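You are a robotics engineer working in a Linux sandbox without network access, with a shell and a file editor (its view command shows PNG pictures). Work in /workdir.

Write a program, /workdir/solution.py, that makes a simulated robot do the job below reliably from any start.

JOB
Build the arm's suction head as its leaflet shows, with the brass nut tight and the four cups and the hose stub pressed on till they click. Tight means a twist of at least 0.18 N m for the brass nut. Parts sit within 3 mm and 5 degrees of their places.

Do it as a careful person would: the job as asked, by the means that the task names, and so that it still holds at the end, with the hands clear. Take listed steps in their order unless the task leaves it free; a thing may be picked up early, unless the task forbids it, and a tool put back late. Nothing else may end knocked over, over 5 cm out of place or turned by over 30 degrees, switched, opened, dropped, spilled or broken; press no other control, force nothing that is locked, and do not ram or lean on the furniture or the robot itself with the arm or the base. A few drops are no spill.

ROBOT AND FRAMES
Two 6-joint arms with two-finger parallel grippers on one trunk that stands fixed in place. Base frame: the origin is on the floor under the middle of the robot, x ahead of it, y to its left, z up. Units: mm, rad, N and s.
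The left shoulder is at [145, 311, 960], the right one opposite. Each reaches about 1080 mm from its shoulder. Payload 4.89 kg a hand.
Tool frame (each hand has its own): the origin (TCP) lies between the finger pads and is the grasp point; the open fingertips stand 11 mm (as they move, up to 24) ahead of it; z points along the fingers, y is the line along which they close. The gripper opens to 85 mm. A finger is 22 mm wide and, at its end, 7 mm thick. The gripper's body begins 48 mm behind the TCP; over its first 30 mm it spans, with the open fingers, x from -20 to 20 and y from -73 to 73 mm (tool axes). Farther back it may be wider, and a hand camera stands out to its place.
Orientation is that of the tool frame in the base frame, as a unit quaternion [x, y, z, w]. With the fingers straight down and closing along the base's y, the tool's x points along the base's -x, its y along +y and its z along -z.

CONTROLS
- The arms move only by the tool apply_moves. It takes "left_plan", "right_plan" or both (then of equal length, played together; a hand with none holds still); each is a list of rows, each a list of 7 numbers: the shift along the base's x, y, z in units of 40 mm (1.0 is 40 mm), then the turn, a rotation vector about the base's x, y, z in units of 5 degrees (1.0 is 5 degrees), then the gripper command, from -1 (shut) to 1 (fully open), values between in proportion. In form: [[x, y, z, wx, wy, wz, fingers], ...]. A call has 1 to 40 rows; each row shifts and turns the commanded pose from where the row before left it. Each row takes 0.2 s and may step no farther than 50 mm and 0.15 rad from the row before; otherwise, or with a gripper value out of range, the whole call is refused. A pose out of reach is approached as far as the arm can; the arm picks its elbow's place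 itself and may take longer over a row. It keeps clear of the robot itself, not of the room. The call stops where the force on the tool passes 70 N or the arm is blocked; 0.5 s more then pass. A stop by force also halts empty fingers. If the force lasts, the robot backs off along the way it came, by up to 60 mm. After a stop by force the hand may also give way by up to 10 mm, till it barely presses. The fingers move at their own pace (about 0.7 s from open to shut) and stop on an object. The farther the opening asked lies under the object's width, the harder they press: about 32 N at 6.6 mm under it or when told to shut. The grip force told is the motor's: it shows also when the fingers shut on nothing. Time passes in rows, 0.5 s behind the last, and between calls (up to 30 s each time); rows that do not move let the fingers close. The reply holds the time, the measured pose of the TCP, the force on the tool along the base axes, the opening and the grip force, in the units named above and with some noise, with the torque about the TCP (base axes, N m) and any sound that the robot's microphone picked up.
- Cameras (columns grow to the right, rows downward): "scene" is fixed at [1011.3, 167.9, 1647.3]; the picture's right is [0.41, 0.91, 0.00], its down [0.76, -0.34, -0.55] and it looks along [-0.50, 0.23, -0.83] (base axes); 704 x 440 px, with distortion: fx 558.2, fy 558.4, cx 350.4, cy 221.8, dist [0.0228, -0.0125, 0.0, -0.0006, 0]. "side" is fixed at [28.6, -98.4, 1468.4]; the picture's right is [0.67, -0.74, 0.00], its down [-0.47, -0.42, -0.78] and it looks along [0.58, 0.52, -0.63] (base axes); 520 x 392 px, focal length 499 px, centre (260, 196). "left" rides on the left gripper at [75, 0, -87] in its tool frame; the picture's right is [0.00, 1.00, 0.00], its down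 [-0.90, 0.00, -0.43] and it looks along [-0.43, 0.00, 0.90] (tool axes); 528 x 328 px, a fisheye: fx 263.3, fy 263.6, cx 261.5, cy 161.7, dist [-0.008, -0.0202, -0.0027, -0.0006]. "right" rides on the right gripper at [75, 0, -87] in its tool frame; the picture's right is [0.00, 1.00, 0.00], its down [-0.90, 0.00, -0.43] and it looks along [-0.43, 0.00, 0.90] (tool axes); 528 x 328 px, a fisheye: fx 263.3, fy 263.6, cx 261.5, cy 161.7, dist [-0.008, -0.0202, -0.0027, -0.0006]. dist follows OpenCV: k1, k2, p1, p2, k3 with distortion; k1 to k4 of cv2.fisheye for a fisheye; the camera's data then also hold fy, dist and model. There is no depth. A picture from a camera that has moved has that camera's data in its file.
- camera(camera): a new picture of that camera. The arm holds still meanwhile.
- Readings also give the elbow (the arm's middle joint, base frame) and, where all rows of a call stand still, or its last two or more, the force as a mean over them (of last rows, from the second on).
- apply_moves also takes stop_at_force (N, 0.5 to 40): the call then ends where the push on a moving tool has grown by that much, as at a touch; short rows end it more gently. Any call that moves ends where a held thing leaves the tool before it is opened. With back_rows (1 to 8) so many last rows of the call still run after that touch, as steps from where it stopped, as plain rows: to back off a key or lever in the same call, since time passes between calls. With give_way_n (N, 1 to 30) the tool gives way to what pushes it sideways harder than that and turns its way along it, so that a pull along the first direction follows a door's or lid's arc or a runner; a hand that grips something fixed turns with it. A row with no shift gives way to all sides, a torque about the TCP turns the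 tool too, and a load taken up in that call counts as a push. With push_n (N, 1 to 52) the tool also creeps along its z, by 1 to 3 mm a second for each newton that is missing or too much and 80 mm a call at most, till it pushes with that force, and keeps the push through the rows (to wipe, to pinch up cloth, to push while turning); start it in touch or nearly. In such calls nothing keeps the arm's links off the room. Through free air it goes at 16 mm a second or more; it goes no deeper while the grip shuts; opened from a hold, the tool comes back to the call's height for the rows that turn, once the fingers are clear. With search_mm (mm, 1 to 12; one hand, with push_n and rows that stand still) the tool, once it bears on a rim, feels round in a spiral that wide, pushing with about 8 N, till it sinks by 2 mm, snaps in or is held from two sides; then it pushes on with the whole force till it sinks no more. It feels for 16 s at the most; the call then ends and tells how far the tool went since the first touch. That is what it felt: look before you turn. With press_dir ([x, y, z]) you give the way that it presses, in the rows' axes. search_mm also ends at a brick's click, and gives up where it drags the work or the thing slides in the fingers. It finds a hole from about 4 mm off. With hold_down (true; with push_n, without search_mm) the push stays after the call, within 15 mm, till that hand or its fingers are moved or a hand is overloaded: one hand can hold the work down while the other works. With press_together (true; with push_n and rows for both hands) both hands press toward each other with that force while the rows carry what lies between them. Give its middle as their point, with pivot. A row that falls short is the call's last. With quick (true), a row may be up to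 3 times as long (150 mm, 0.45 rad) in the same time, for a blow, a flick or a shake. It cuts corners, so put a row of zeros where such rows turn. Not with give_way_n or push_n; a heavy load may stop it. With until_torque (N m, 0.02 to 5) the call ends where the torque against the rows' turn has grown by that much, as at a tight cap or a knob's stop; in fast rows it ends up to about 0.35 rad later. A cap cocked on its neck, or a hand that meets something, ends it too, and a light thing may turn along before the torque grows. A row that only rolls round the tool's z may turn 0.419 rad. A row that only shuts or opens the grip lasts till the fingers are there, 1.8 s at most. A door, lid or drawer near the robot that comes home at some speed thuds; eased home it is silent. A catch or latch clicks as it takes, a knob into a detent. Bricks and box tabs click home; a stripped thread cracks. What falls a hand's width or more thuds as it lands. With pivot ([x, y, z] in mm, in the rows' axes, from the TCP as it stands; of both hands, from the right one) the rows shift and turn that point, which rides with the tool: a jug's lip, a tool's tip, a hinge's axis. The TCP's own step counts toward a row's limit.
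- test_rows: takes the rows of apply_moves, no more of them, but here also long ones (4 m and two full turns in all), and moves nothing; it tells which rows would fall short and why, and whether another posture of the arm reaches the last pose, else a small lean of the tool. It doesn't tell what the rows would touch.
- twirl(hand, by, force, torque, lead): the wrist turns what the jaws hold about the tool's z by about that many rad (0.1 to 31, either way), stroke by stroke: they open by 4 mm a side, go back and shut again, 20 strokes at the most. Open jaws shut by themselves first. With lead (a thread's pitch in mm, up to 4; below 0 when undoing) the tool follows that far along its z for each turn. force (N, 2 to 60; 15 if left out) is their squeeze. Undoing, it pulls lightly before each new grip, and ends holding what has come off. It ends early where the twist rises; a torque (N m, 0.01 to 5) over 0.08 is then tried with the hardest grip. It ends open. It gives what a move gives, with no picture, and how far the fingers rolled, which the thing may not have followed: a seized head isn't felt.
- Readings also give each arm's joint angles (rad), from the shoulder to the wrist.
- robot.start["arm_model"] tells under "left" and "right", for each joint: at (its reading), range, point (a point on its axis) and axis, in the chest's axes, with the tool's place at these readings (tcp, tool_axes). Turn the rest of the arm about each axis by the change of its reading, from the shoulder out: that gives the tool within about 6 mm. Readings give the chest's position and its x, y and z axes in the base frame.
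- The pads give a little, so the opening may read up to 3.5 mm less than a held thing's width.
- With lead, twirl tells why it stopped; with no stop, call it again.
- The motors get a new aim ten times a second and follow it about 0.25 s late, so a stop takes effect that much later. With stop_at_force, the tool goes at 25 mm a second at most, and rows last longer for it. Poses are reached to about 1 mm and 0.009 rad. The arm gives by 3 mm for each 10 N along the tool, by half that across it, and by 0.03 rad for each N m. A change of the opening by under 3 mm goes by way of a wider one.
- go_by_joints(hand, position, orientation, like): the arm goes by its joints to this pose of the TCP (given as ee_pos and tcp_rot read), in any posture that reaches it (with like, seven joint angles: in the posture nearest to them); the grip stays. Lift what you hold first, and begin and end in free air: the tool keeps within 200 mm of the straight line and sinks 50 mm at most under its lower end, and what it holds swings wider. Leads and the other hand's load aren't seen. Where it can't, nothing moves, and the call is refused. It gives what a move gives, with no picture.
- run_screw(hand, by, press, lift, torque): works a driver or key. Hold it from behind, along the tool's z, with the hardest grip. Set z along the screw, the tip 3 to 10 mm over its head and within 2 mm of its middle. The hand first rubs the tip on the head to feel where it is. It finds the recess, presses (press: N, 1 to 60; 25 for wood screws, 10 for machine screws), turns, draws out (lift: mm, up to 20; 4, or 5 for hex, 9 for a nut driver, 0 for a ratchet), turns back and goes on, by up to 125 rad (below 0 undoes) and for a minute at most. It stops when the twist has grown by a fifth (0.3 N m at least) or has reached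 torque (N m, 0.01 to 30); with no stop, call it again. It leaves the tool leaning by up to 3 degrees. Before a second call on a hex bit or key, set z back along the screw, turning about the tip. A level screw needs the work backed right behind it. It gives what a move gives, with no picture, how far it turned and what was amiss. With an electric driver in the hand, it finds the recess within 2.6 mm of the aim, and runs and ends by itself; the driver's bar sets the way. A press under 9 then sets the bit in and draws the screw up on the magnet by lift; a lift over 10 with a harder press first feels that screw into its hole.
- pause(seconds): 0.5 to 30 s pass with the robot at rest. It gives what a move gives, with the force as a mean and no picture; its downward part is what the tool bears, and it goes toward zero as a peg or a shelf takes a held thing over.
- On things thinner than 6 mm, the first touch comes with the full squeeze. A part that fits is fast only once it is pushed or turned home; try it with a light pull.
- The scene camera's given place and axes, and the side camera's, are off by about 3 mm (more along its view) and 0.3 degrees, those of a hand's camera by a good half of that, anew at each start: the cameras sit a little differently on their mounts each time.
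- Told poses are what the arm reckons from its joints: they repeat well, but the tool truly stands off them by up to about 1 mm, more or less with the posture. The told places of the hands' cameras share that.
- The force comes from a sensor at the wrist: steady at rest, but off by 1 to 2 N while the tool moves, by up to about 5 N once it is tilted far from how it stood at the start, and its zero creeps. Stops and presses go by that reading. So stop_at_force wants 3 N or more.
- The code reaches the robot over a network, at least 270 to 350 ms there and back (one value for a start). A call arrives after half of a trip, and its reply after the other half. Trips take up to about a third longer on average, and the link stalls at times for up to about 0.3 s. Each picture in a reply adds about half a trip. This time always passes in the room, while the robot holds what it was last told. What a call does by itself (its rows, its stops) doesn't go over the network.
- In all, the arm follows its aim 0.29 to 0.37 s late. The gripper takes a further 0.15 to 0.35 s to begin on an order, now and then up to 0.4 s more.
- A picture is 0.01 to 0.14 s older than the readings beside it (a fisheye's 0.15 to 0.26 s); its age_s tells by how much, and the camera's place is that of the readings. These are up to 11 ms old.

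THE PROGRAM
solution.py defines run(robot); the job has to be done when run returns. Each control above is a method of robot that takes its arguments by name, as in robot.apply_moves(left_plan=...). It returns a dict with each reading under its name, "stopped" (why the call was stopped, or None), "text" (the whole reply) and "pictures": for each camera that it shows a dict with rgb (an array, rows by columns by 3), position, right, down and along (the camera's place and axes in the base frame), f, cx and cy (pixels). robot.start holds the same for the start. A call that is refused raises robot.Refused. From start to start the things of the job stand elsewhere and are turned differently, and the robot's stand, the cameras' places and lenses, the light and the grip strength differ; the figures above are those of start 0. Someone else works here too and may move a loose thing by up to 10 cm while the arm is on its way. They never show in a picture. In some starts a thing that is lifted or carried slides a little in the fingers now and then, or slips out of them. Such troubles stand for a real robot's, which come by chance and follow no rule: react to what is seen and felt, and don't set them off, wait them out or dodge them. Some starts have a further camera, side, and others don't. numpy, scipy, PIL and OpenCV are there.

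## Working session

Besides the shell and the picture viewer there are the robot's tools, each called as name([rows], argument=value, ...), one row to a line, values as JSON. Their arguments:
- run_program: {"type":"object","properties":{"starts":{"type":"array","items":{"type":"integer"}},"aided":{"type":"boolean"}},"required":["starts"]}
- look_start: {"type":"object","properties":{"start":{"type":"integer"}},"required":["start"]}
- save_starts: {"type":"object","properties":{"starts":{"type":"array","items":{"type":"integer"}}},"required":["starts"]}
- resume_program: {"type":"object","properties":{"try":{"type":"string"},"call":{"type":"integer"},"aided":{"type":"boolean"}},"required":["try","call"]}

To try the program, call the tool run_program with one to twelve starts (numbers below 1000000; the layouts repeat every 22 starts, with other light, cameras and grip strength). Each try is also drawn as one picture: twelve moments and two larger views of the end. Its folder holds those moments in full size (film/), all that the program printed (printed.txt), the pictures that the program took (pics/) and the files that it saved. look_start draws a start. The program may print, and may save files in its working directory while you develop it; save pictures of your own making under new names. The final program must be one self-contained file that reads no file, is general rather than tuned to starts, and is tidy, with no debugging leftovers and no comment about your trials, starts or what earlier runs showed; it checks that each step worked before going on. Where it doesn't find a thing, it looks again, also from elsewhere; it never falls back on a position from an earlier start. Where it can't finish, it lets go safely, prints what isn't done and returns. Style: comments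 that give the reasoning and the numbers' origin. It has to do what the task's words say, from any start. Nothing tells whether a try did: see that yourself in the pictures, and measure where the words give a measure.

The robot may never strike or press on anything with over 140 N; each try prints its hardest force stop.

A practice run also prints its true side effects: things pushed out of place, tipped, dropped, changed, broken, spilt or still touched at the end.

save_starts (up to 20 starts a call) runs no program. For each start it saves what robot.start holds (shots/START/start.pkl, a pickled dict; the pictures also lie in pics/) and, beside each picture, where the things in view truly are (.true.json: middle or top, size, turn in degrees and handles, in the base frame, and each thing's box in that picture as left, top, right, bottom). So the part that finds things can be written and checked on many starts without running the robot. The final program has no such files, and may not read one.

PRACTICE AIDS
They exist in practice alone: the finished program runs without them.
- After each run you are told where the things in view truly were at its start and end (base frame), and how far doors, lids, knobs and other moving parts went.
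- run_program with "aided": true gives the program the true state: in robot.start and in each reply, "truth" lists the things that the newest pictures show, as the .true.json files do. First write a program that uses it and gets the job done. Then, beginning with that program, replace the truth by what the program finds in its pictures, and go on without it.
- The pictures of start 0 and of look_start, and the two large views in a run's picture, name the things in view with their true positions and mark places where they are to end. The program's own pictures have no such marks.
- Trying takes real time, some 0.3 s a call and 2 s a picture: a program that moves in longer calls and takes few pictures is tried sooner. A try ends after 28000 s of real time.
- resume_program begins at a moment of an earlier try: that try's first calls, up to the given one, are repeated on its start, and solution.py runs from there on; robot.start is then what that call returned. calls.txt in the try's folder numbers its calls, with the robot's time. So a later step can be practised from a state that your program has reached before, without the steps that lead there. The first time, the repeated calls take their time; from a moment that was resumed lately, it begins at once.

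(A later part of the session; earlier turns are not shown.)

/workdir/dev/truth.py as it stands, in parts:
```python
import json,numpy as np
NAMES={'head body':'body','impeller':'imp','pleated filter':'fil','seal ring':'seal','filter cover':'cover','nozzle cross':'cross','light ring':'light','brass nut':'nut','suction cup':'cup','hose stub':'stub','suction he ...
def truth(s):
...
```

```bash
cd /workdir; cat > src/1_shapes.py <<'E'
import cv2
import numpy as np
from scipy.spatial.transform import Rotation

UP = np.array([0.0, 0.0, 1.0])
BENCH = 740.0


def spin(vector):
    return Rotation.from_rotvec(vector).as_matrix()


def wrap(angle, period=2 * np.pi):
    return (angle + period / 2) % period - period / 2


def flat(angle):
    return np.array([np.cos(angle), np.sin(angle), 0.0])


class Pose:
    """A rigid placement: origin p and axes R (as columns)."""

    def __init__(self, p=(0, 0, 0), R=np.eye(3)):
        self.p, self.R = np.array(p, float), np.array(R, float)

    @staticmethod
    def upright(x, y, z=BENCH, yaw=0.0):
        return Pose((x, y, z), spin(yaw * UP))

    def __matmul__(self, other):
        return Pose(self.out(other.p), self.R @ other.R)

    def inverse(self):
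        return Pose(-self.p @ self.R, self.R.T)

    def out(self, points):
        return np.asarray(points) @ self.R.T + self.p

    def into(self, points):
        return (np.asarray(points) - self.p) @ self.R

    def shifted(self, shift):
        return Pose(self.p + shift, self.R)

    def nudged(self, step):
        """Shifted by step[:3] and turned about its own origin by step[3:], both in the outer axes."""
        return Pose(self.p + step[:3], spin(step[3:]) @ self.R)

    @property
    def yaw(self):
        return np.arctan2(self.R[1, 0], self.R[0, 0])

    @property
    def tilt(self):
        return np.arccos(np.clip(self.R[2, 2], -1, 1))


def tube(radius, z0, z1, bore=0.0, at=(0, 0)):
    return np.array([*at, (z0 + z1) / 2]), np.array([radius, radius, (z1 - z0) / 2]), bore


def box(x0, x1, y0, y1, z0, z1):
    lo, hi = np.array([x0, y0, z0], float), np.array([x1, y1, z1], float)
    return (lo + hi) / 2, abs(hi - lo) / 2, None


def edge(points, sides, face, crease, tone):
    """Rows of: point, normal of the wall, face (+1 top, -1 bottom), crease, tone."""
    return np.column_stack([points, sides, np.tile([face, crease, tone], (len(points), 1))])


def rim(radius, z, face=1, crease=True, tone=0, at=(0, 0)):
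    """A circular edge; a negative radius makes it the mouth of a bore."""
    count = int(np.clip(4 * abs(radius), 14, 72))
    ring = np.array([flat(a) for a in np.linspace(0, 2 * np.pi, count, endpoint=False)])
    return edge(np.array([*at, z]) + abs(radius) * ring, np.sign(radius) * ring, face, crease, tone)


def outline(x0, x1, y0, y1, z, face=1, crease=True, tone=0):
    """The four edges of a level rectangle."""
    corners = np.array([[x0, y0, z], [x1, y0, z], [x1, y1, z], [x0, y1, z]], float)
    rows = []
    for a, b in zip(corners, np.roll(corners, -1, axis=0)):
        length = np.linalg.norm(b - a)
        points = a + np.outer(np.arange(2, length - 1, 2.5), (b - a) / length)
        rows.append(edge(points, np.tile(np.cross(b - a, UP) / length, (len(points), 1)), face, crease, tone))
    return np.vstack(rows)


class Shape:
    """Solids, which tell what hides or touches what, and the edges that show in a picture."""

    def __init__(self, solids, edges=()):
        self.solids = solids
        self.edges = np.vstack([np.zeros((0, 9)), *edges])
        beside = self.edges[:, :3] + 0.5 * self.edges[:, 3:6] - 0.5 * np.outer(self.edges[:, 6], UP)
        self.edges = self.edges[self.distance(beside) > 0]
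        self.height = max(middle[2] + half[2] for middle, half, _ in solids)

    def distance(self, points):
        """About how far points (own frame) lie outside the shape; below zero inside."""
        nearest = np.full(points.shape[:-1], np.inf)
        for middle, half, bore in self.solids:
            d = abs(points - middle)
            if bore is None:
                across = np.maximum(d[..., 0] - half[0], d[..., 1] - half[1])
            else:
                radius = np.hypot(d[..., 0], d[..., 1])
                across = np.maximum(radius - half[0], bore - radius) if bore else radius - half[0]
            nearest = np.minimum(nearest, np.maximum(across, d[..., 2] - half[2]))
        return nearest


class Part(Shape):
    def __init__(self, name, solids, edges, width, tips, seat=0.0, fold=0):
        super().__init__(solids, edges)
        self.name, self.width, self.tips, self.seat, self.fold = name, width, tips, seat, fold


SPIGOT = (58.0, 0.0)
PINS = [43.0 * flat(k * np.pi / 2)[:2] for k in range(4)]
BOLTS = [37.0 * flat((k + 0.5) * np.pi / 2)[:2] for k in range(4)]

BODY = Part('head body',
            [tube(45, 0, 9.5), box(40, 72, -13, 13, 0, 9.5), tube(28, 0, 30, 22), tube(24.5, 0, 34, 22),
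             tube(3.9, 0, 94), tube(6, 0, 20, at=SPIGOT)],
            [rim(44.9, 9.3, crease=False, tone=-1), rim(45, 0, -1, False, -1),
             outline(40, 72, -13, 13, 9.3, 1, False, -1), outline(40, 72, -13, 13, 0, -1, False, -1),
             rim(6, 20, tone=1, at=SPIGOT), *[rim(3.2, 11, tone=1, at=bolt) for bolt in BOLTS]],
            width=8, tips=45)
STUB = Part('hose stub', [tube(13, 0, 14, 6.2), tube(10, 0, 49, 7)],
            [rim(10.05, 49.2), rim(-7.05, 49.2, tone=1), rim(12.8, 0, -1, False, -1)],
            width=20, tips=27, seat=10)
IMPELLER = Part('impeller', [tube(20, 0, 14, 4.2), tube(8, 0, 28, 4.2)],
                [rim(7.95, 28), rim(-4.1, 28.2, tone=1)],
                width=16, tips=17, seat=10, fold=8)
SEAL = Part('seal ring', [tube(29.2, 0, 8, 25)],
            [rim(29.15, 7.7), rim(-25, 7.2), rim(29.2, 0, -1, False)],
            width=58.4, tips=1.5, seat=30)
FILTER = Part('pleated filter', [tube(20, 0, 24, 4.2)],
              [rim(19.85, 24.1), rim(-4.2, 23.6, tone=1), rim(19.8, 0.3, -1, False, -1)],
              width=40, tips=8, seat=38)
COVER = Part('filter cover', [tube(28, 0, 28, 4.2)],
             [rim(27.9, 27.9), rim(-4.1, 28, tone=1), rim(27.85, 0, -1, False)],
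             width=56, tips=8, seat=38)
CROSS = Part('nozzle cross',
             [box(-53, 53, -9, 9, 0, 8), box(-9, 9, -53, 53, 0, 8), tube(17, 0, 8, 4.2), tube(12, 0, 19.6, 4.2),
              *[tube(3, 0, 17, at=pin) for pin in PINS]],
             [rim(11.9, 19.6), rim(-4.1, 19.6, tone=1), rim(17, 8),
              outline(-53, 53, -9, 9, 8), outline(-9, 9, -53, 53, 8)],
             width=24, tips=10, seat=66, fold=4)
LIGHT = Part('light ring', [tube(25, 0, 10.6, 12.3)],
             [rim(24.85, 10.6), rim(-12.3, 10.6), rim(24.9, 0.3, -1, False)],
             width=50, tips=2, seat=74, fold=12)
NUT = Part('brass nut', [tube(14, 0, 14, 4.2)],
           [rim(14.05, 14.1), rim(-4.2, 14.1, tone=1), rim(13.85, 0, -1, False)],
           width=28, tips=3, seat=86)
CUP = Part('suction cup', [tube(9.4, 0, 26, 2.8), tube(11, 26, 29, 9)],
           [rim(11, 28.9), rim(-2.8, 25, tone=1), rim(9.35, 0, -1, False, -1)],
           width=19, tips=9, seat=74)


def tip_reach(opening):
    """How far the fingertips stand ahead of the TCP: felt on the bench at these openings."""
    return np.interp(opening, [0, 20, 28, 40, 50, 59, 70, 85], [24.2, 24.3, 23.9, 22.8, 21.1, 19.3, 16.6, 11])


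def hand_shape(opening):
    """The gripper and its camera in the tool frame."""
    y, tip = opening / 2, tip_reach(opening)
    solids = [box(-20, 20, -73, 73, -78, -48), tube(42, -240, -78), box(40, 100, -26, 26, -130, -70)]
    for side in (-1, 1):
        solids += [box(-11, 11, side * y, side * (y + 7.5), tip - 22, tip),
                   box(-14, 14, side * y, side * (y + 16), tip - 40, tip - 22),
                   box(-20, 20, side * y, side * min(y + 42, 73), -48, tip - 40)]
    return Shape(solids)
E
cat > src/2_fit.py <<'E'


# ---------------------------------------------------------------- seeing

class View:
    """A picture and the camera that took it. mount is the error of the camera's told pose."""

    def __init__(self, picture, mount=np.zeros(6)):
        self.lens = picture
        self.rgb = picture['rgb'].astype(np.float32)
        u, _, vt = np.linalg.svd(np.column_stack([picture[k] for k in ('right', 'down', 'along')]))
        self.told = Pose(picture['position'], u @ vt)
        self.mount = mount
        self.hidden_by = []

    def camera(self, mount=None):
        return self.told @ Pose().nudged(self.mount if mount is None else mount)

    def project(self, points, mount=None):
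        lens = self.lens
        x, y, z = np.moveaxis(self.camera(mount).into(points), -1, 0)
        k = np.append(lens.get('dist', []), np.zeros(5))
        if lens.get('model') == 'fisheye':
            r = np.hypot(x, y) + 1e-9
            t = np.minimum(np.arctan2(r, z), 1.4)
            scale = t * np.polyval([k[3], k[2], k[1], k[0], 1], t * t) / r
            x, y = x * scale, y * scale
        else:
            x, y = x / np.maximum(z, 1), y / np.maximum(z, 1)
            r2 = np.minimum(x * x + y * y, 1.5)
            scale = np.polyval([k[4], k[1], k[0], 1], r2)
            x, y = (x * scale + 2 * k[2] * x * y + k[3] * (r2 + 2 * x * x),
                    y * scale + 2 * k[3] * x * y + k[2] * (r2 + 2 * y * y))
        return np.stack([lens['f'] * x + lens['cx'], lens.get('fy', lens['f']) * y + lens['cy']], -1)

    def in_frame(self, pixels, margin=3):
        size = np.array(self.rgb.shape[1::-1])
        return np.all((pixels > margin) & (pixels < size - 1 - margin), axis=-1)

    def sees(self, points, shapes, margin):
        """Which points have a free line of sight past shapes, a list of (shape, pose)."""
        sight = self.camera().p - points
        sight /= np.linalg.norm(sight, axis=1, keepdims=True)
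        steps = np.r_[1:20:1.5, 20:110:3]
        marched = points[:, None] + steps[None, :, None] * sight[:, None]
        free = np.ones(len(points), bool)
        for shape, pose in shapes:
            free &= np.all(shape.distance(pose.into(marched)) > np.minimum(margin, 0.1 * steps - 0.3), axis=1)
        return free


def visible_edges(view, shape, pose, others):
    """The rows of shape.edges that should show as an edge in this view."""
    rows = shape.edges
    points = pose.out(rows[:, :3])
    sight = pose.into(view.camera().p) - rows[:, :3]
    sight /= np.linalg.norm(sight, axis=1, keepdims=True)
    wall, face = np.sum(sight * rows[:, 3:6], axis=1), sight[:, 2] * rows[:, 6]
    shows = np.where(face > 0, (rows[:, 7] > 0) | (wall < 0), wall > 0.15) & view.in_frame(view.project(points))
    rows, points = rows[shows], points[shows]
    return rows[view.sees(points, [(shape, pose)], 0.3) & view.sees(points, others + view.hidden_by, 1.2)]


class Trace:
    """How strong an edge the picture has at each offset across each expected edge point."""
    STEP = 0.25

    def __init__(self, view, rows, pose, reach):
        self.view, self.points = view, rows[:, :3]
        self.pixels = view.project(pose.out(self.points))
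        along = view.project(pose.out(self.points + 0.1 * np.cross(UP, rows[:, 3:6]))) - self.pixels
        along /= np.linalg.norm(along, axis=1, keepdims=True)
        self.normals = along[:, ::-1] * [1, -1]
        outward = view.project(pose.out(self.points + 0.1 * rows[:, 3:6])) - self.pixels
        self.normals *= np.sign(np.sum(outward * self.normals, axis=1))[:, None]
        offsets = np.arange(-reach - 3, reach + 3.01, self.STEP)
        line = self.pixels[:, None] + offsets[None, :, None] * self.normals[:, None]
        profile = 0
        for aside in (-1, 0, 1):
            at = (line + aside * along[:, None]).astype(np.float32)
            profile = profile + cv2.remap(view.rgb, at[..., 0], at[..., 1], cv2.INTER_CUBIC,
                                          borderMode=cv2.BORDER_REPLICATE) / 3
        drop = profile[:, :-8] - profile[:, 8:]
        self.offsets = offsets[4:-4]
        self.strength = np.linalg.norm(drop, axis=2) * (drop.sum(axis=2) * rows[:, 8:9] >= 0)

    def support(self, shifts):
        """Summed edge evidence if the whole outline lay shifted by so many pixels."""
        index = np.rint((self.normals @ shifts.T - self.offsets[0]) / self.STEP).astype(int)
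        found = np.take_along_axis(self.strength, np.clip(index, 0, len(self.offsets) - 1), axis=1)
        return np.sum(found / (found + 25), axis=0)

    def peaks(self, reach):
        """Sub-pixel place of the strongest edge near each point, and whether there is one."""
        s = self.strength
        crest = (s >= np.roll(s, 1, axis=1)) & (s >= np.roll(s, -1, axis=1)) & (abs(self.offsets) <= reach)
        weighted = np.sqrt(s) * crest * np.exp(-0.5 * (self.offsets / reach) ** 2)
        best = np.argmax(weighted, axis=1)
        top = s[np.arange(len(s)), best] * (weighted.max(axis=1) > 0)
        near = abs(self.offsets - self.offsets[best][:, None]) <= 1.5
        weights = np.clip(s - 0.65 * top[:, None], 0, None) * near + 1e-9 * near
        offsets = weights @ self.offsets / weights.sum(axis=1)
        return self.pixels + offsets[:, None] * self.normals, top > 9


STANDING = np.array([30, 30, 1e-3, 1e-6, 1e-6, 0.3])
MOUNT_SPREAD = np.array([1.5, 1.5, 2.5, 0.003, 0.003, 0.003])


class Fit:
    """Fits a shape's edges to pictures. spread tells how far the guess may be off (x, y, z, turns)."""

    def __init__(self, views, shape, guess, spread=STANDING, others=(), reach=4.0, calibrate=False):
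        others, mount = list(others), views[0].mount
        origin = np.append(np.zeros(6), mount if calibrate else [])
        spread = np.append(spread, MOUNT_SPREAD if calibrate else [])
        state = origin.copy()
        self.pose, self.mount, self.share, self.count, self.error = guess, mount, 0.0, 0, np.full(6, np.inf)
        edges = [(view, visible_edges(view, shape, guess, others)) for view in views]
        edges = [(view, rows) for view, rows in edges if len(rows)]
        if sum(len(rows) for _, rows in edges) < 12:
            return
        state[:2] = self.slide(*edges[0], guess, reach) * (spread[:2] > 0.1)
        for band in (3.0, 2.0, 1.5, 1.2):
            if band == 2.0:
                edges = [(view, visible_edges(view, shape, self.pose, others)) for view, _ in edges]
                edges = [(view, rows) for view, rows in edges if len(rows)]
                if not edges:
                    return
            traces = [Trace(view, rows, guess.nudged(state[:6]), band) for view, rows in edges]
            peaks = [trace.peaks(band) for trace in traces]
            found = np.concatenate([ok for _, ok in peaks])

            def misses(s):
                pose, m = guess.nudged(s[:6]), s[6:] if calibrate else None
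                return np.concatenate([np.sum((t.view.project(pose.out(t.points), m) - at) * t.normals, axis=1)
                                       for t, (at, _) in zip(traces, peaks)])

            small = np.tile([1e-3] * 3 + [1e-5] * 3, 2)
            miss = misses(state)
            slope = np.column_stack([(misses(state + h * e) - miss) / h for h, e in zip(small, np.eye(len(state)))])
            step = np.zeros(len(state))
            for _ in range(5):
                # Neighbouring edge points err alike, so each counts as good to about 1 px only.
                weights = found / (1 + ((miss + slope @ step) / (0.3 * band)) ** 2)
                normal = (slope.T * weights) @ slope + np.diag(spread ** -2.0)
                step = -np.linalg.solve(normal, slope.T @ (weights * miss) + state / spread ** 2)
            state += step
            self.pose = guess.nudged(state[:6])
            if calibrate:
                self.mount = state[6:].copy()
                for view in views:
                    view.mount = self.mount
        self.count = len(found)
        self.share = np.mean(found & (abs(miss + slope @ step) < 0.7))
        self.error = np.sqrt(np.diag(np.linalg.inv(normal)))[:6]

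    @staticmethod
    def slide(view, rows, guess, reach):
        """The level shift, up to reach mm, at which the outline finds the most edge."""
        middle = guess.out(rows[:, :3].mean(axis=0))
        per_mm = view.project(middle + np.eye(3)[:2]) - view.project(middle)
        scale = np.linalg.norm(per_mm, axis=1).max()
        ticks = np.linspace(-reach, reach, 2 * int(reach * scale / 0.7) + 1)
        shifts = np.stack(np.meshgrid(ticks, ticks), -1).reshape(-1, 2)
        support = Trace(view, rows, guess, np.ceil(1.42 * reach * scale)).support(shifts @ per_mm)
        return shifts[np.argmax(support * (1 - 0.05 * np.sum(shifts ** 2, axis=1) / reach ** 2))]

    def __repr__(self):
        return (f'{self.pose.p.round(2)} yaw {np.degrees(self.pose.yaw):.1f} tilt {np.degrees(self.pose.tilt):.1f} '
                f'share {self.share:.2f}/{self.count} err {self.error[:3].round(2)}')
E
cat > dev/dbg.py <<'E'
import cv2,numpy as np
def overlay(view,items,out=None,sc=3,box=None,others=()):
    im=(255*(view.rgb[:,:,::-1]/255.)**0.65).astype(np.uint8); U=[]
    for shape,pose in items:
        oth=[o for o in items if o[0] is not shape or o[1] is not pose]+list(others)
        rows=visible_edges(view,shape,pose,oth); U.append(view.project(pose.out(rows[:,:3])))
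    if box is None:
        A=np.vstack(U); m=(A.min(0)+A.max(0))/2 if len(A) else (260,160); box=(int(m[0]-100),int(m[1]-100),200,200)
    o=cv2.warpAffine(im,np.array([[sc,0,-box[0]*sc],[0,sc,-box[1]*sc]],float),(box[2]*sc,box[3]*sc),flags=cv2.INTER_CUBIC)
    for i,u in enumerate(U):
        for p in u: cv2.circle(o,(int(round((p[0]-box[0])*sc)),int(round((p[1]-box[1])*sc))),1,[(0,255,0),(0,0,255),(255,255,0),(255,0,255),(0,255,255)][i%5],-1)
    if out: cv2.imwrite(out,o)
    return o
def tile(ims,cols,out):
    ims=list(ims)
    while len(ims)%cols: ims.append(ims[0]*0)
    cv2.imwrite(out,np.vstack([np.hstack(ims[i:i+cols]) for i in range(0,len(ims),cols)]))
E
cat > dev/t1.py <<'E'
import pickle,time
for f in ('src/1_shapes.py','src/2_fit.py','dev/dbg.py'): exec(open(f).read())
S=pickle.load(open('runs/006_start0/shots.pkl','rb'))
V=[View(d) for d in S]
t=time.time()
g=Pose.upright(522.5,446.5,yaw=np.radians(90))
for v in V[:6]: print(Fit([v],BODY,g))
f=Fit(V[:6],BODY,g,calibrate=True); print(f,f.mount.round(4),time.time()-t)
for v in V: v.mount=f.mount
for v in V[:6]+[V[21]]: print(Fit([v],BODY,g))
ims=[overlay(V[i],[(BODY,f.pose)]) for i in (0,1,3)]
for k,(p,x,y,a) in enumerate([(IMPELLER,703,461,0),(FILTER,791,464,0),(NUT,787,375,0),(LIGHT,629,352,0),(CUP,495,351,0),(SEAL,413,452,0),(CROSS,316,596,-95),(COVER,685,586,0),(STUB,796,663,0)]):
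    for j in range(3):
        r=Fit([V[6+3*k+j]],p,Pose.upright(x,y,yaw=np.radians(a))); print(p.name,r)
    if p in (CROSS,SEAL,CUP): ims.append(overlay(V[6+3*k+2],[(p,r.pose)]))
tile(ims,3,'dev/a.png')
E
python3 dev/t1.py
```

```text
[527.09 447.28 740.  ] yaw 91.7 tilt 0.0 share 0.88/163 err [0.13 0.11 0.  ]
[526.88 447.08 740.  ] yaw 92.2 tilt 0.0 share 0.83/145 err [0.16 0.12 0.  ]
[526.7 445.3 740. ] yaw 92.1 tilt 0.0 share 0.85/149 err [0.15 0.12 0.  ]
[525.5  444.29 740.  ] yaw 91.9 tilt 0.0 share 0.83/140 err [0.13 0.14 0.  ]
[525.87 448.53 740.  ] yaw 91.7 tilt 0.0 share 0.87/141 err [0.15 0.14 0.  ]
[524.22 448.6  740.  ] yaw 92.3 tilt 0.0 share 0.75/141 err [0.13 0.17 0.  ]
[524.8  446.49 740.  ] yaw 92.1 tilt 0.0 share 0.82/876 err [0.07 0.07 0.  ] [-6.7310e-01 -1.6087e+00 -1.3896e+00  1.3000e-03  3.0000e-04 -1.4000e-03] 0.13528752326965332
[524.8  446.55 740.  ] yaw 91.8 tilt 0.0 share 0.87/163 err [0.12 0.1  0.  ]
[524.74 446.47 740.  ] yaw 92.3 tilt 0.0 share 0.80/146 err [0.16 0.12 0.  ]
[524.7  446.42 740.  ] yaw 92.0 tilt 0.0 share 0.81/149 err [0.15 0.12 0.  ]
[524.87 446.46 740.  ] yaw 92.0 tilt 0.0 share 0.83/140 err [0.13 0.15 0.  ]
[524.81 446.62 740.  ] yaw 91.9 tilt 0.0 share 0.87/141 err [0.14 0.14 0.  ]
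[524.87 446.46 740.  ] yaw 92.4 tilt 0.0 share 0.76/139 err [0.13 0.16 0.  ]
[524.62 446.65 740.  ] yaw 92.6 tilt 0.0 share 0.85/149 err [0.16 0.14 0.  ]
impeller [705.2  461.02 740.  ] yaw 0.0 tilt 0.0 share 1.00/47 err [0.11 0.12 0.  ]
impeller [705.37 460.89 740.  ] yaw -0.0 tilt 0.0 share 0.83/47 err [0.16 0.15 0.  ]
impeller [705.6  461.21 740.  ] yaw -0.0 tilt 0.0 share 0.87/47 err [0.15 0.13 0.  ]
pleated filter [793.04 463.35 740.  ] yaw 0.0 tilt 0.0 share 0.80/88 err [0.1  0.09 0.  ]
pleated filter [793.38 463.74 740.  ] yaw 0.0 tilt 0.0 share 0.87/111 err [0.09 0.1  0.  ]
pleated filter [793.43 463.85 740.  ] yaw 0.1 tilt 0.0 share 0.75/112 err [0.09 0.11 0.  ]
brass nut [789.12 375.13 740.  ] yaw 0.0 tilt 0.0 share 0.85/72 err [0.11 0.11 0.  ]
brass nut [789.66 375.15 740.  ] yaw 0.0 tilt 0.0 share 0.91/91 err [0.1  0.11 0.  ]
brass nut [789.6  375.21 740.  ] yaw 0.0 tilt 0.0 share 0.93/92 err [0.09 0.09 0.  ]
light ring [631.26 351.74 740.  ] yaw 0.1 tilt 0.0 share 0.78/121 err [0.09 0.09 0.  ]
light ring [631.6  351.93 740.  ] yaw 0.0 tilt 0.0 share 0.94/142 err [0.09 0.09 0.  ]
light ring [631.98 351.95 740.  ] yaw 0.1 tilt 0.0 share 0.73/144 err [0.09 0.09 0.  ]
suction cup [497.6  351.46 740.  ] yaw 0.0 tilt 0.0 share 1.00/58 err [0.09 0.1  0.  ]
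suction cup [497.81 351.1  740.  ] yaw 0.0 tilt 0.0 share 0.99/72 err [0.11 0.1  0.  ]
suction cup [497.88 351.36 740.  ] yaw 0.0 tilt 0.0 share 1.00/66 err [0.11 0.09 0.  ]
seal ring [415.01 452.2  740.  ] yaw 0.0 tilt 0.0 share 0.94/144 err [0.11 0.11 0.  ]
seal ring [415.27 452.18 740.  ] yaw 0.1 tilt 0.0 share 0.90/164 err [0.08 0.08 0.  ]
seal ring [414.99 452.4  740.  ] yaw 0.2 tilt 0.0 share 0.85/165 err [0.07 0.07 0.  ]
nozzle cross [317.95 596.44 740.  ] yaw -95.0 tilt 0.0 share 0.85/204 err [0.07 0.07 0.  ]
nozzle cross [317.81 596.31 740.  ] yaw -95.0 tilt 0.0 share 0.84/215 err [0.09 0.07 0.  ]
nozzle cross [317.88 596.52 740.  ] yaw -95.0 tilt 0.0 share 0.78/211 err [0.09 0.06 0.  ]
filter cover [686.33 586.22 740.  ] yaw 0.0 tilt 0.0 share 0.91/74 err [0.11 0.09 0.  ]
filter cover [686.57 586.54 740.  ] yaw -0.0 tilt 0.0 share 0.85/107 err [0.1  0.11 0.  ]
filter cover [686.58 586.75 740.  ] yaw 0.0 tilt 0.0 share 0.78/109 err [0.1  0.09 0.  ]
hose stub [797.75 663.57 740.  ] yaw 0.0 tilt 0.0 share 1.00/68 err [0.08 0.08 0.  ]
hose stub [798.12 663.71 740.  ] yaw 0.0 tilt 0.0 share 0.95/85 err [0.1 0.1 0. ]
hose stub [798.1  663.72 740.  ] yaw -0.0 tilt 0.0 share 0.94/86 err [0.1  0.09 0.  ]
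```

View /workdir/dev/a.png

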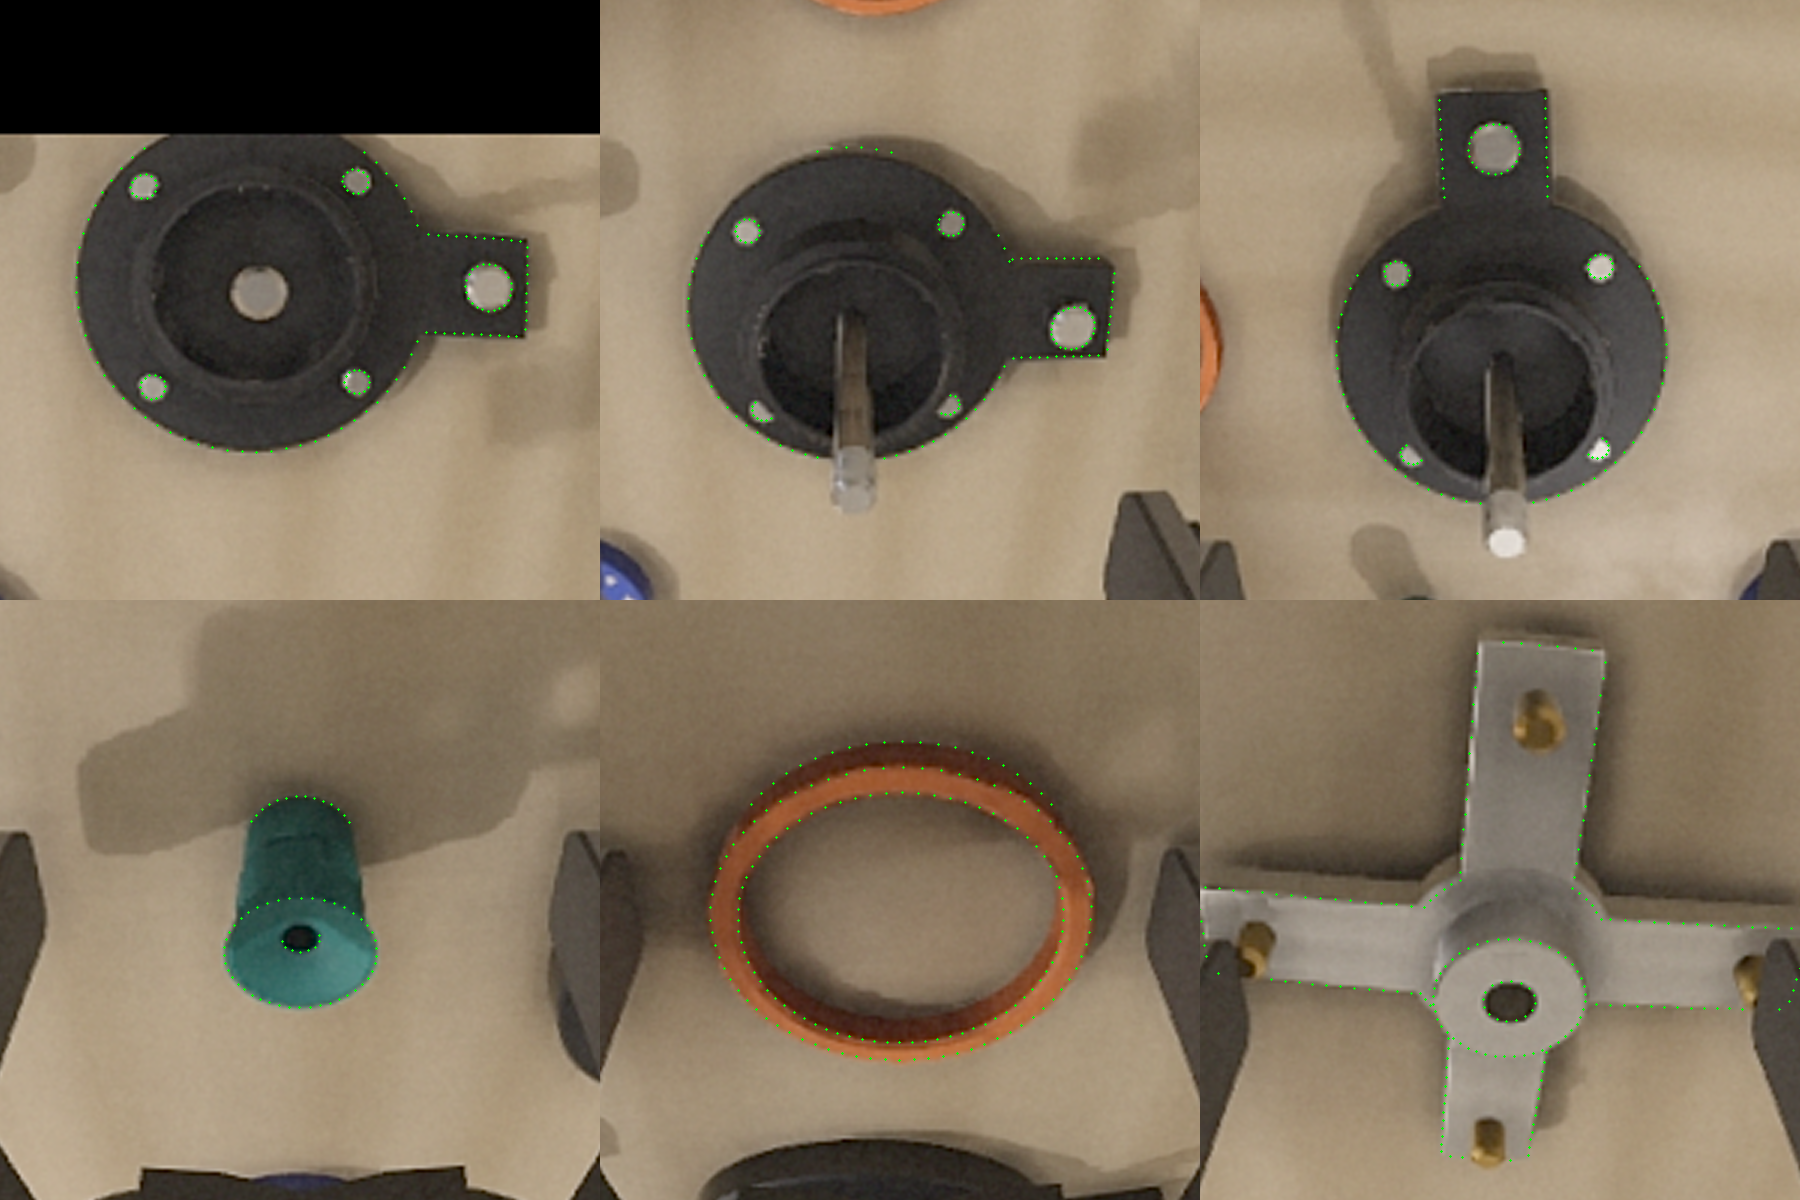

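```bash
cd /workdir; ls; ls src dev runs; cat src/1_shapes.py
```

```text
dev
pics
runs
shots
solution.py
src
start0
dev:
a.png
b.png
c.png
dbg.py
explib.py
fix0.npy
fix1.npy
geo.py
meas.py
ov.py
ov0.png
ov12.png
ov18.png
ov6.png
sheet.py
t1.py
truth.py

runs:
002_start1
004_start0
005_start0
006_start0
007_start0
008_start0

src:
1_shapes.py
2_fit.py
import cv2
import numpy as np
from scipy.spatial.transform import Rotation

UP = np.array([0.0, 0.0, 1.0])
BENCH = 740.0


def spin(vector):
    return Rotation.from_rotvec(vector).as_matrix()


def wrap(angle, period=2 * np.pi):
    return (angle + period / 2) % period - period / 2


def flat(angle):
    return np.array([np.cos(angle), np.sin(angle), 0.0])


class Pose:
    """A rigid placement: origin p and axes R (as columns)."""

    def __init__(self, p=(0, 0, 0), R=np.eye(3)):
        self.p, self.R = np.array(p, float), np.array(R, float)

    @staticmethod
    def upright(x, y, z=BENCH, yaw=0.0):
        return Pose((x, y, z), spin(yaw * UP))

    def __matmul__(self, other):
        return Pose(self.out(other.p), self.R @ other.R)

    def inverse(self):
        return Pose(-self.p @ self.R, self.R.T)

    def out(self, points):
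        return np.asarray(points) @ self.R.T + self.p

    def into(self, points):
        return (np.asarray(points) - self.p) @ self.R

    def shifted(self, shift):
        return Pose(self.p + shift, self.R)

    def nudged(self, step):
        """Shifted by step[:3] and turned about its own origin by step[3:], both in the outer axes."""
        return Pose(self.p + step[:3], spin(step[3:]) @ self.R)

    @property
    def yaw(self):
        return np.arctan2(self.R[1, 0], self.R[0, 0])

    @property
    def tilt(self):
        return np.arccos(np.clip(self.R[2, 2], -1, 1))


def tube(radius, z0, z1, bore=0.0, at=(0, 0)):
    return np.array([*at, (z0 + z1) / 2]), np.array([radius, radius, (z1 - z0) / 2]), bore


def box(x0, x1, y0, y1, z0, z1):
    lo, hi = np.array([x0, y0, z0], float), np.array([x1, y1, z1], float)
    return (lo + hi) / 2, abs(hi - lo) / 2, None


def edge(points, sides, face, crease, tone):
    """Rows of: point, normal of the wall, face (+1 top, -1 bottom), crease, tone."""
    return np.column_stack([points, sides, np.tile([face, crease, tone], (len(points), 1))])


def rim(radius, z, face=1, crease=True, tone=0, at=(0, 0)):
    """A circular edge; a negative radius makes it the mouth of a bore."""
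    count = int(np.clip(4 * abs(radius), 14, 72))
    ring = np.array([flat(a) for a in np.linspace(0, 2 * np.pi, count, endpoint=False)])
    return edge(np.array([*at, z]) + abs(radius) * ring, np.sign(radius) * ring, face, crease, tone)


def outline(x0, x1, y0, y1, z, face=1, crease=True, tone=0):
    """The four edges of a level rectangle."""
    corners = np.array([[x0, y0, z], [x1, y0, z], [x1, y1, z], [x0, y1, z]], float)
    rows = []
    for a, b in zip(corners, np.roll(corners, -1, axis=0)):
        length = np.linalg.norm(b - a)
        points = a + np.outer(np.arange(2, length - 1, 2.5), (b - a) / length)
        rows.append(edge(points, np.tile(np.cross(b - a, UP) / length, (len(points), 1)), face, crease, tone))
    return np.vstack(rows)


class Shape:
    """Solids, which tell what hides or touches what, and the edges that show in a picture."""

    def __init__(self, solids, edges=()):
        self.solids = solids
        self.edges = np.vstack([np.zeros((0, 9)), *edges])
        beside = self.edges[:, :3] + 0.5 * self.edges[:, 3:6] - 0.5 * np.outer(self.edges[:, 6], UP)
        self.edges = self.edges[self.distance(beside) > 0]
        self.height = max(middle[2] + half[2] for middle, half, _ in solids)

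    def distance(self, points):
        """About how far points (own frame) lie outside the shape; below zero inside."""
        nearest = np.full(points.shape[:-1], np.inf)
        for middle, half, bore in self.solids:
            d = abs(points - middle)
            if bore is None:
                across = np.maximum(d[..., 0] - half[0], d[..., 1] - half[1])
            else:
                radius = np.hypot(d[..., 0], d[..., 1])
                across = np.maximum(radius - half[0], bore - radius) if bore else radius - half[0]
            nearest = np.minimum(nearest, np.maximum(across, d[..., 2] - half[2]))
        return nearest


class Part(Shape):
    def __init__(self, name, solids, edges, width, tips, seat=0.0, fold=0):
        super().__init__(solids, edges)
        self.name, self.width, self.tips, self.seat, self.fold = name, width, tips, seat, fold


SPIGOT = (58.0, 0.0)
PINS = [43.0 * flat(k * np.pi / 2)[:2] for k in range(4)]
BOLTS = [37.0 * flat((k + 0.5) * np.pi / 2)[:2] for k in range(4)]

BODY = Part('head body',
            [tube(45, 0, 9.5), box(40, 72, -13, 13, 0, 9.5), tube(28, 0, 30, 22), tube(24.5, 0, 34, 22),
             tube(3.9, 0, 94), tube(6, 0, 20, at=SPIGOT)],
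            [rim(44.9, 9.3, crease=False, tone=-1), rim(45, 0, -1, False, -1),
             outline(40, 72, -13, 13, 9.3, 1, False, -1), outline(40, 72, -13, 13, 0, -1, False, -1),
             rim(6, 20, tone=1, at=SPIGOT), *[rim(3.2, 11, tone=1, at=bolt) for bolt in BOLTS]],
            width=8, tips=45)
STUB = Part('hose stub', [tube(13, 0, 14, 6.2), tube(10, 0, 49, 7)],
            [rim(10.05, 49.2), rim(-7.05, 49.2, tone=1), rim(12.8, 0, -1, False, -1)],
            width=20, tips=27, seat=10)
IMPELLER = Part('impeller', [tube(20, 0, 14, 4.2), tube(8, 0, 28, 4.2)],
                [rim(7.95, 28), rim(-4.1, 28.2, tone=1)],
                width=16, tips=17, seat=10, fold=8)
SEAL = Part('seal ring', [tube(29.2, 0, 8, 25)],
            [rim(29.15, 7.7), rim(-25, 7.2), rim(29.2, 0, -1, False)],
            width=58.4, tips=1.5, seat=30)
FILTER = Part('pleated filter', [tube(20, 0, 24, 4.2)],
              [rim(19.85, 24.1), rim(-4.2, 23.6, tone=1), rim(19.8, 0.3, -1, False, -1)],
              width=40, tips=8, seat=38)
COVER = Part('filter cover', [tube(28, 0, 28, 4.2)],
             [rim(27.9, 27.9), rim(-4.1, 28, tone=1), rim(27.85, 0, -1, False)],
             width=56, tips=8, seat=38)
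CROSS = Part('nozzle cross',
             [box(-53, 53, -9, 9, 0, 8), box(-9, 9, -53, 53, 0, 8), tube(17, 0, 8, 4.2), tube(12, 0, 19.6, 4.2),
              *[tube(3, 0, 17, at=pin) for pin in PINS]],
             [rim(11.9, 19.6), rim(-4.1, 19.6, tone=1), rim(17, 8),
              outline(-53, 53, -9, 9, 8), outline(-9, 9, -53, 53, 8)],
             width=24, tips=10, seat=66, fold=4)
LIGHT = Part('light ring', [tube(25, 0, 10.6, 12.3)],
             [rim(24.85, 10.6), rim(-12.3, 10.6), rim(24.9, 0.3, -1, False)],
             width=50, tips=2, seat=74, fold=12)
NUT = Part('brass nut', [tube(14, 0, 14, 4.2)],
           [rim(14.05, 14.1), rim(-4.2, 14.1, tone=1), rim(13.85, 0, -1, False)],
           width=28, tips=3, seat=86)
CUP = Part('suction cup', [tube(9.4, 0, 26, 2.8), tube(11, 26, 29, 9)],
           [rim(11, 28.9), rim(-2.8, 25, tone=1), rim(9.35, 0, -1, False, -1)],
           width=19, tips=9, seat=74)


def tip_reach(opening):
    """How far the fingertips stand ahead of the TCP: felt on the bench at these openings."""
    return np.interp(opening, [0, 20, 28, 40, 50, 59, 70, 85], [24.2, 24.3, 23.9, 22.8, 21.1, 19.3, 16.6, 11])


def hand_shape(opening):
    """The gripper and its camera in the tool frame."""
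    y, tip = opening / 2, tip_reach(opening)
    solids = [box(-20, 20, -73, 73, -78, -48), tube(42, -240, -78), box(40, 100, -26, 26, -130, -70)]
    for side in (-1, 1):
        solids += [box(-11, 11, side * y, side * (y + 7.5), tip - 22, tip),
                   box(-14, 14, side * y, side * (y + 16), tip - 40, tip - 22),
                   box(-20, 20, side * y, side * min(y + 42, 73), -48, tip - 40)]
    return Shape(solids)
```

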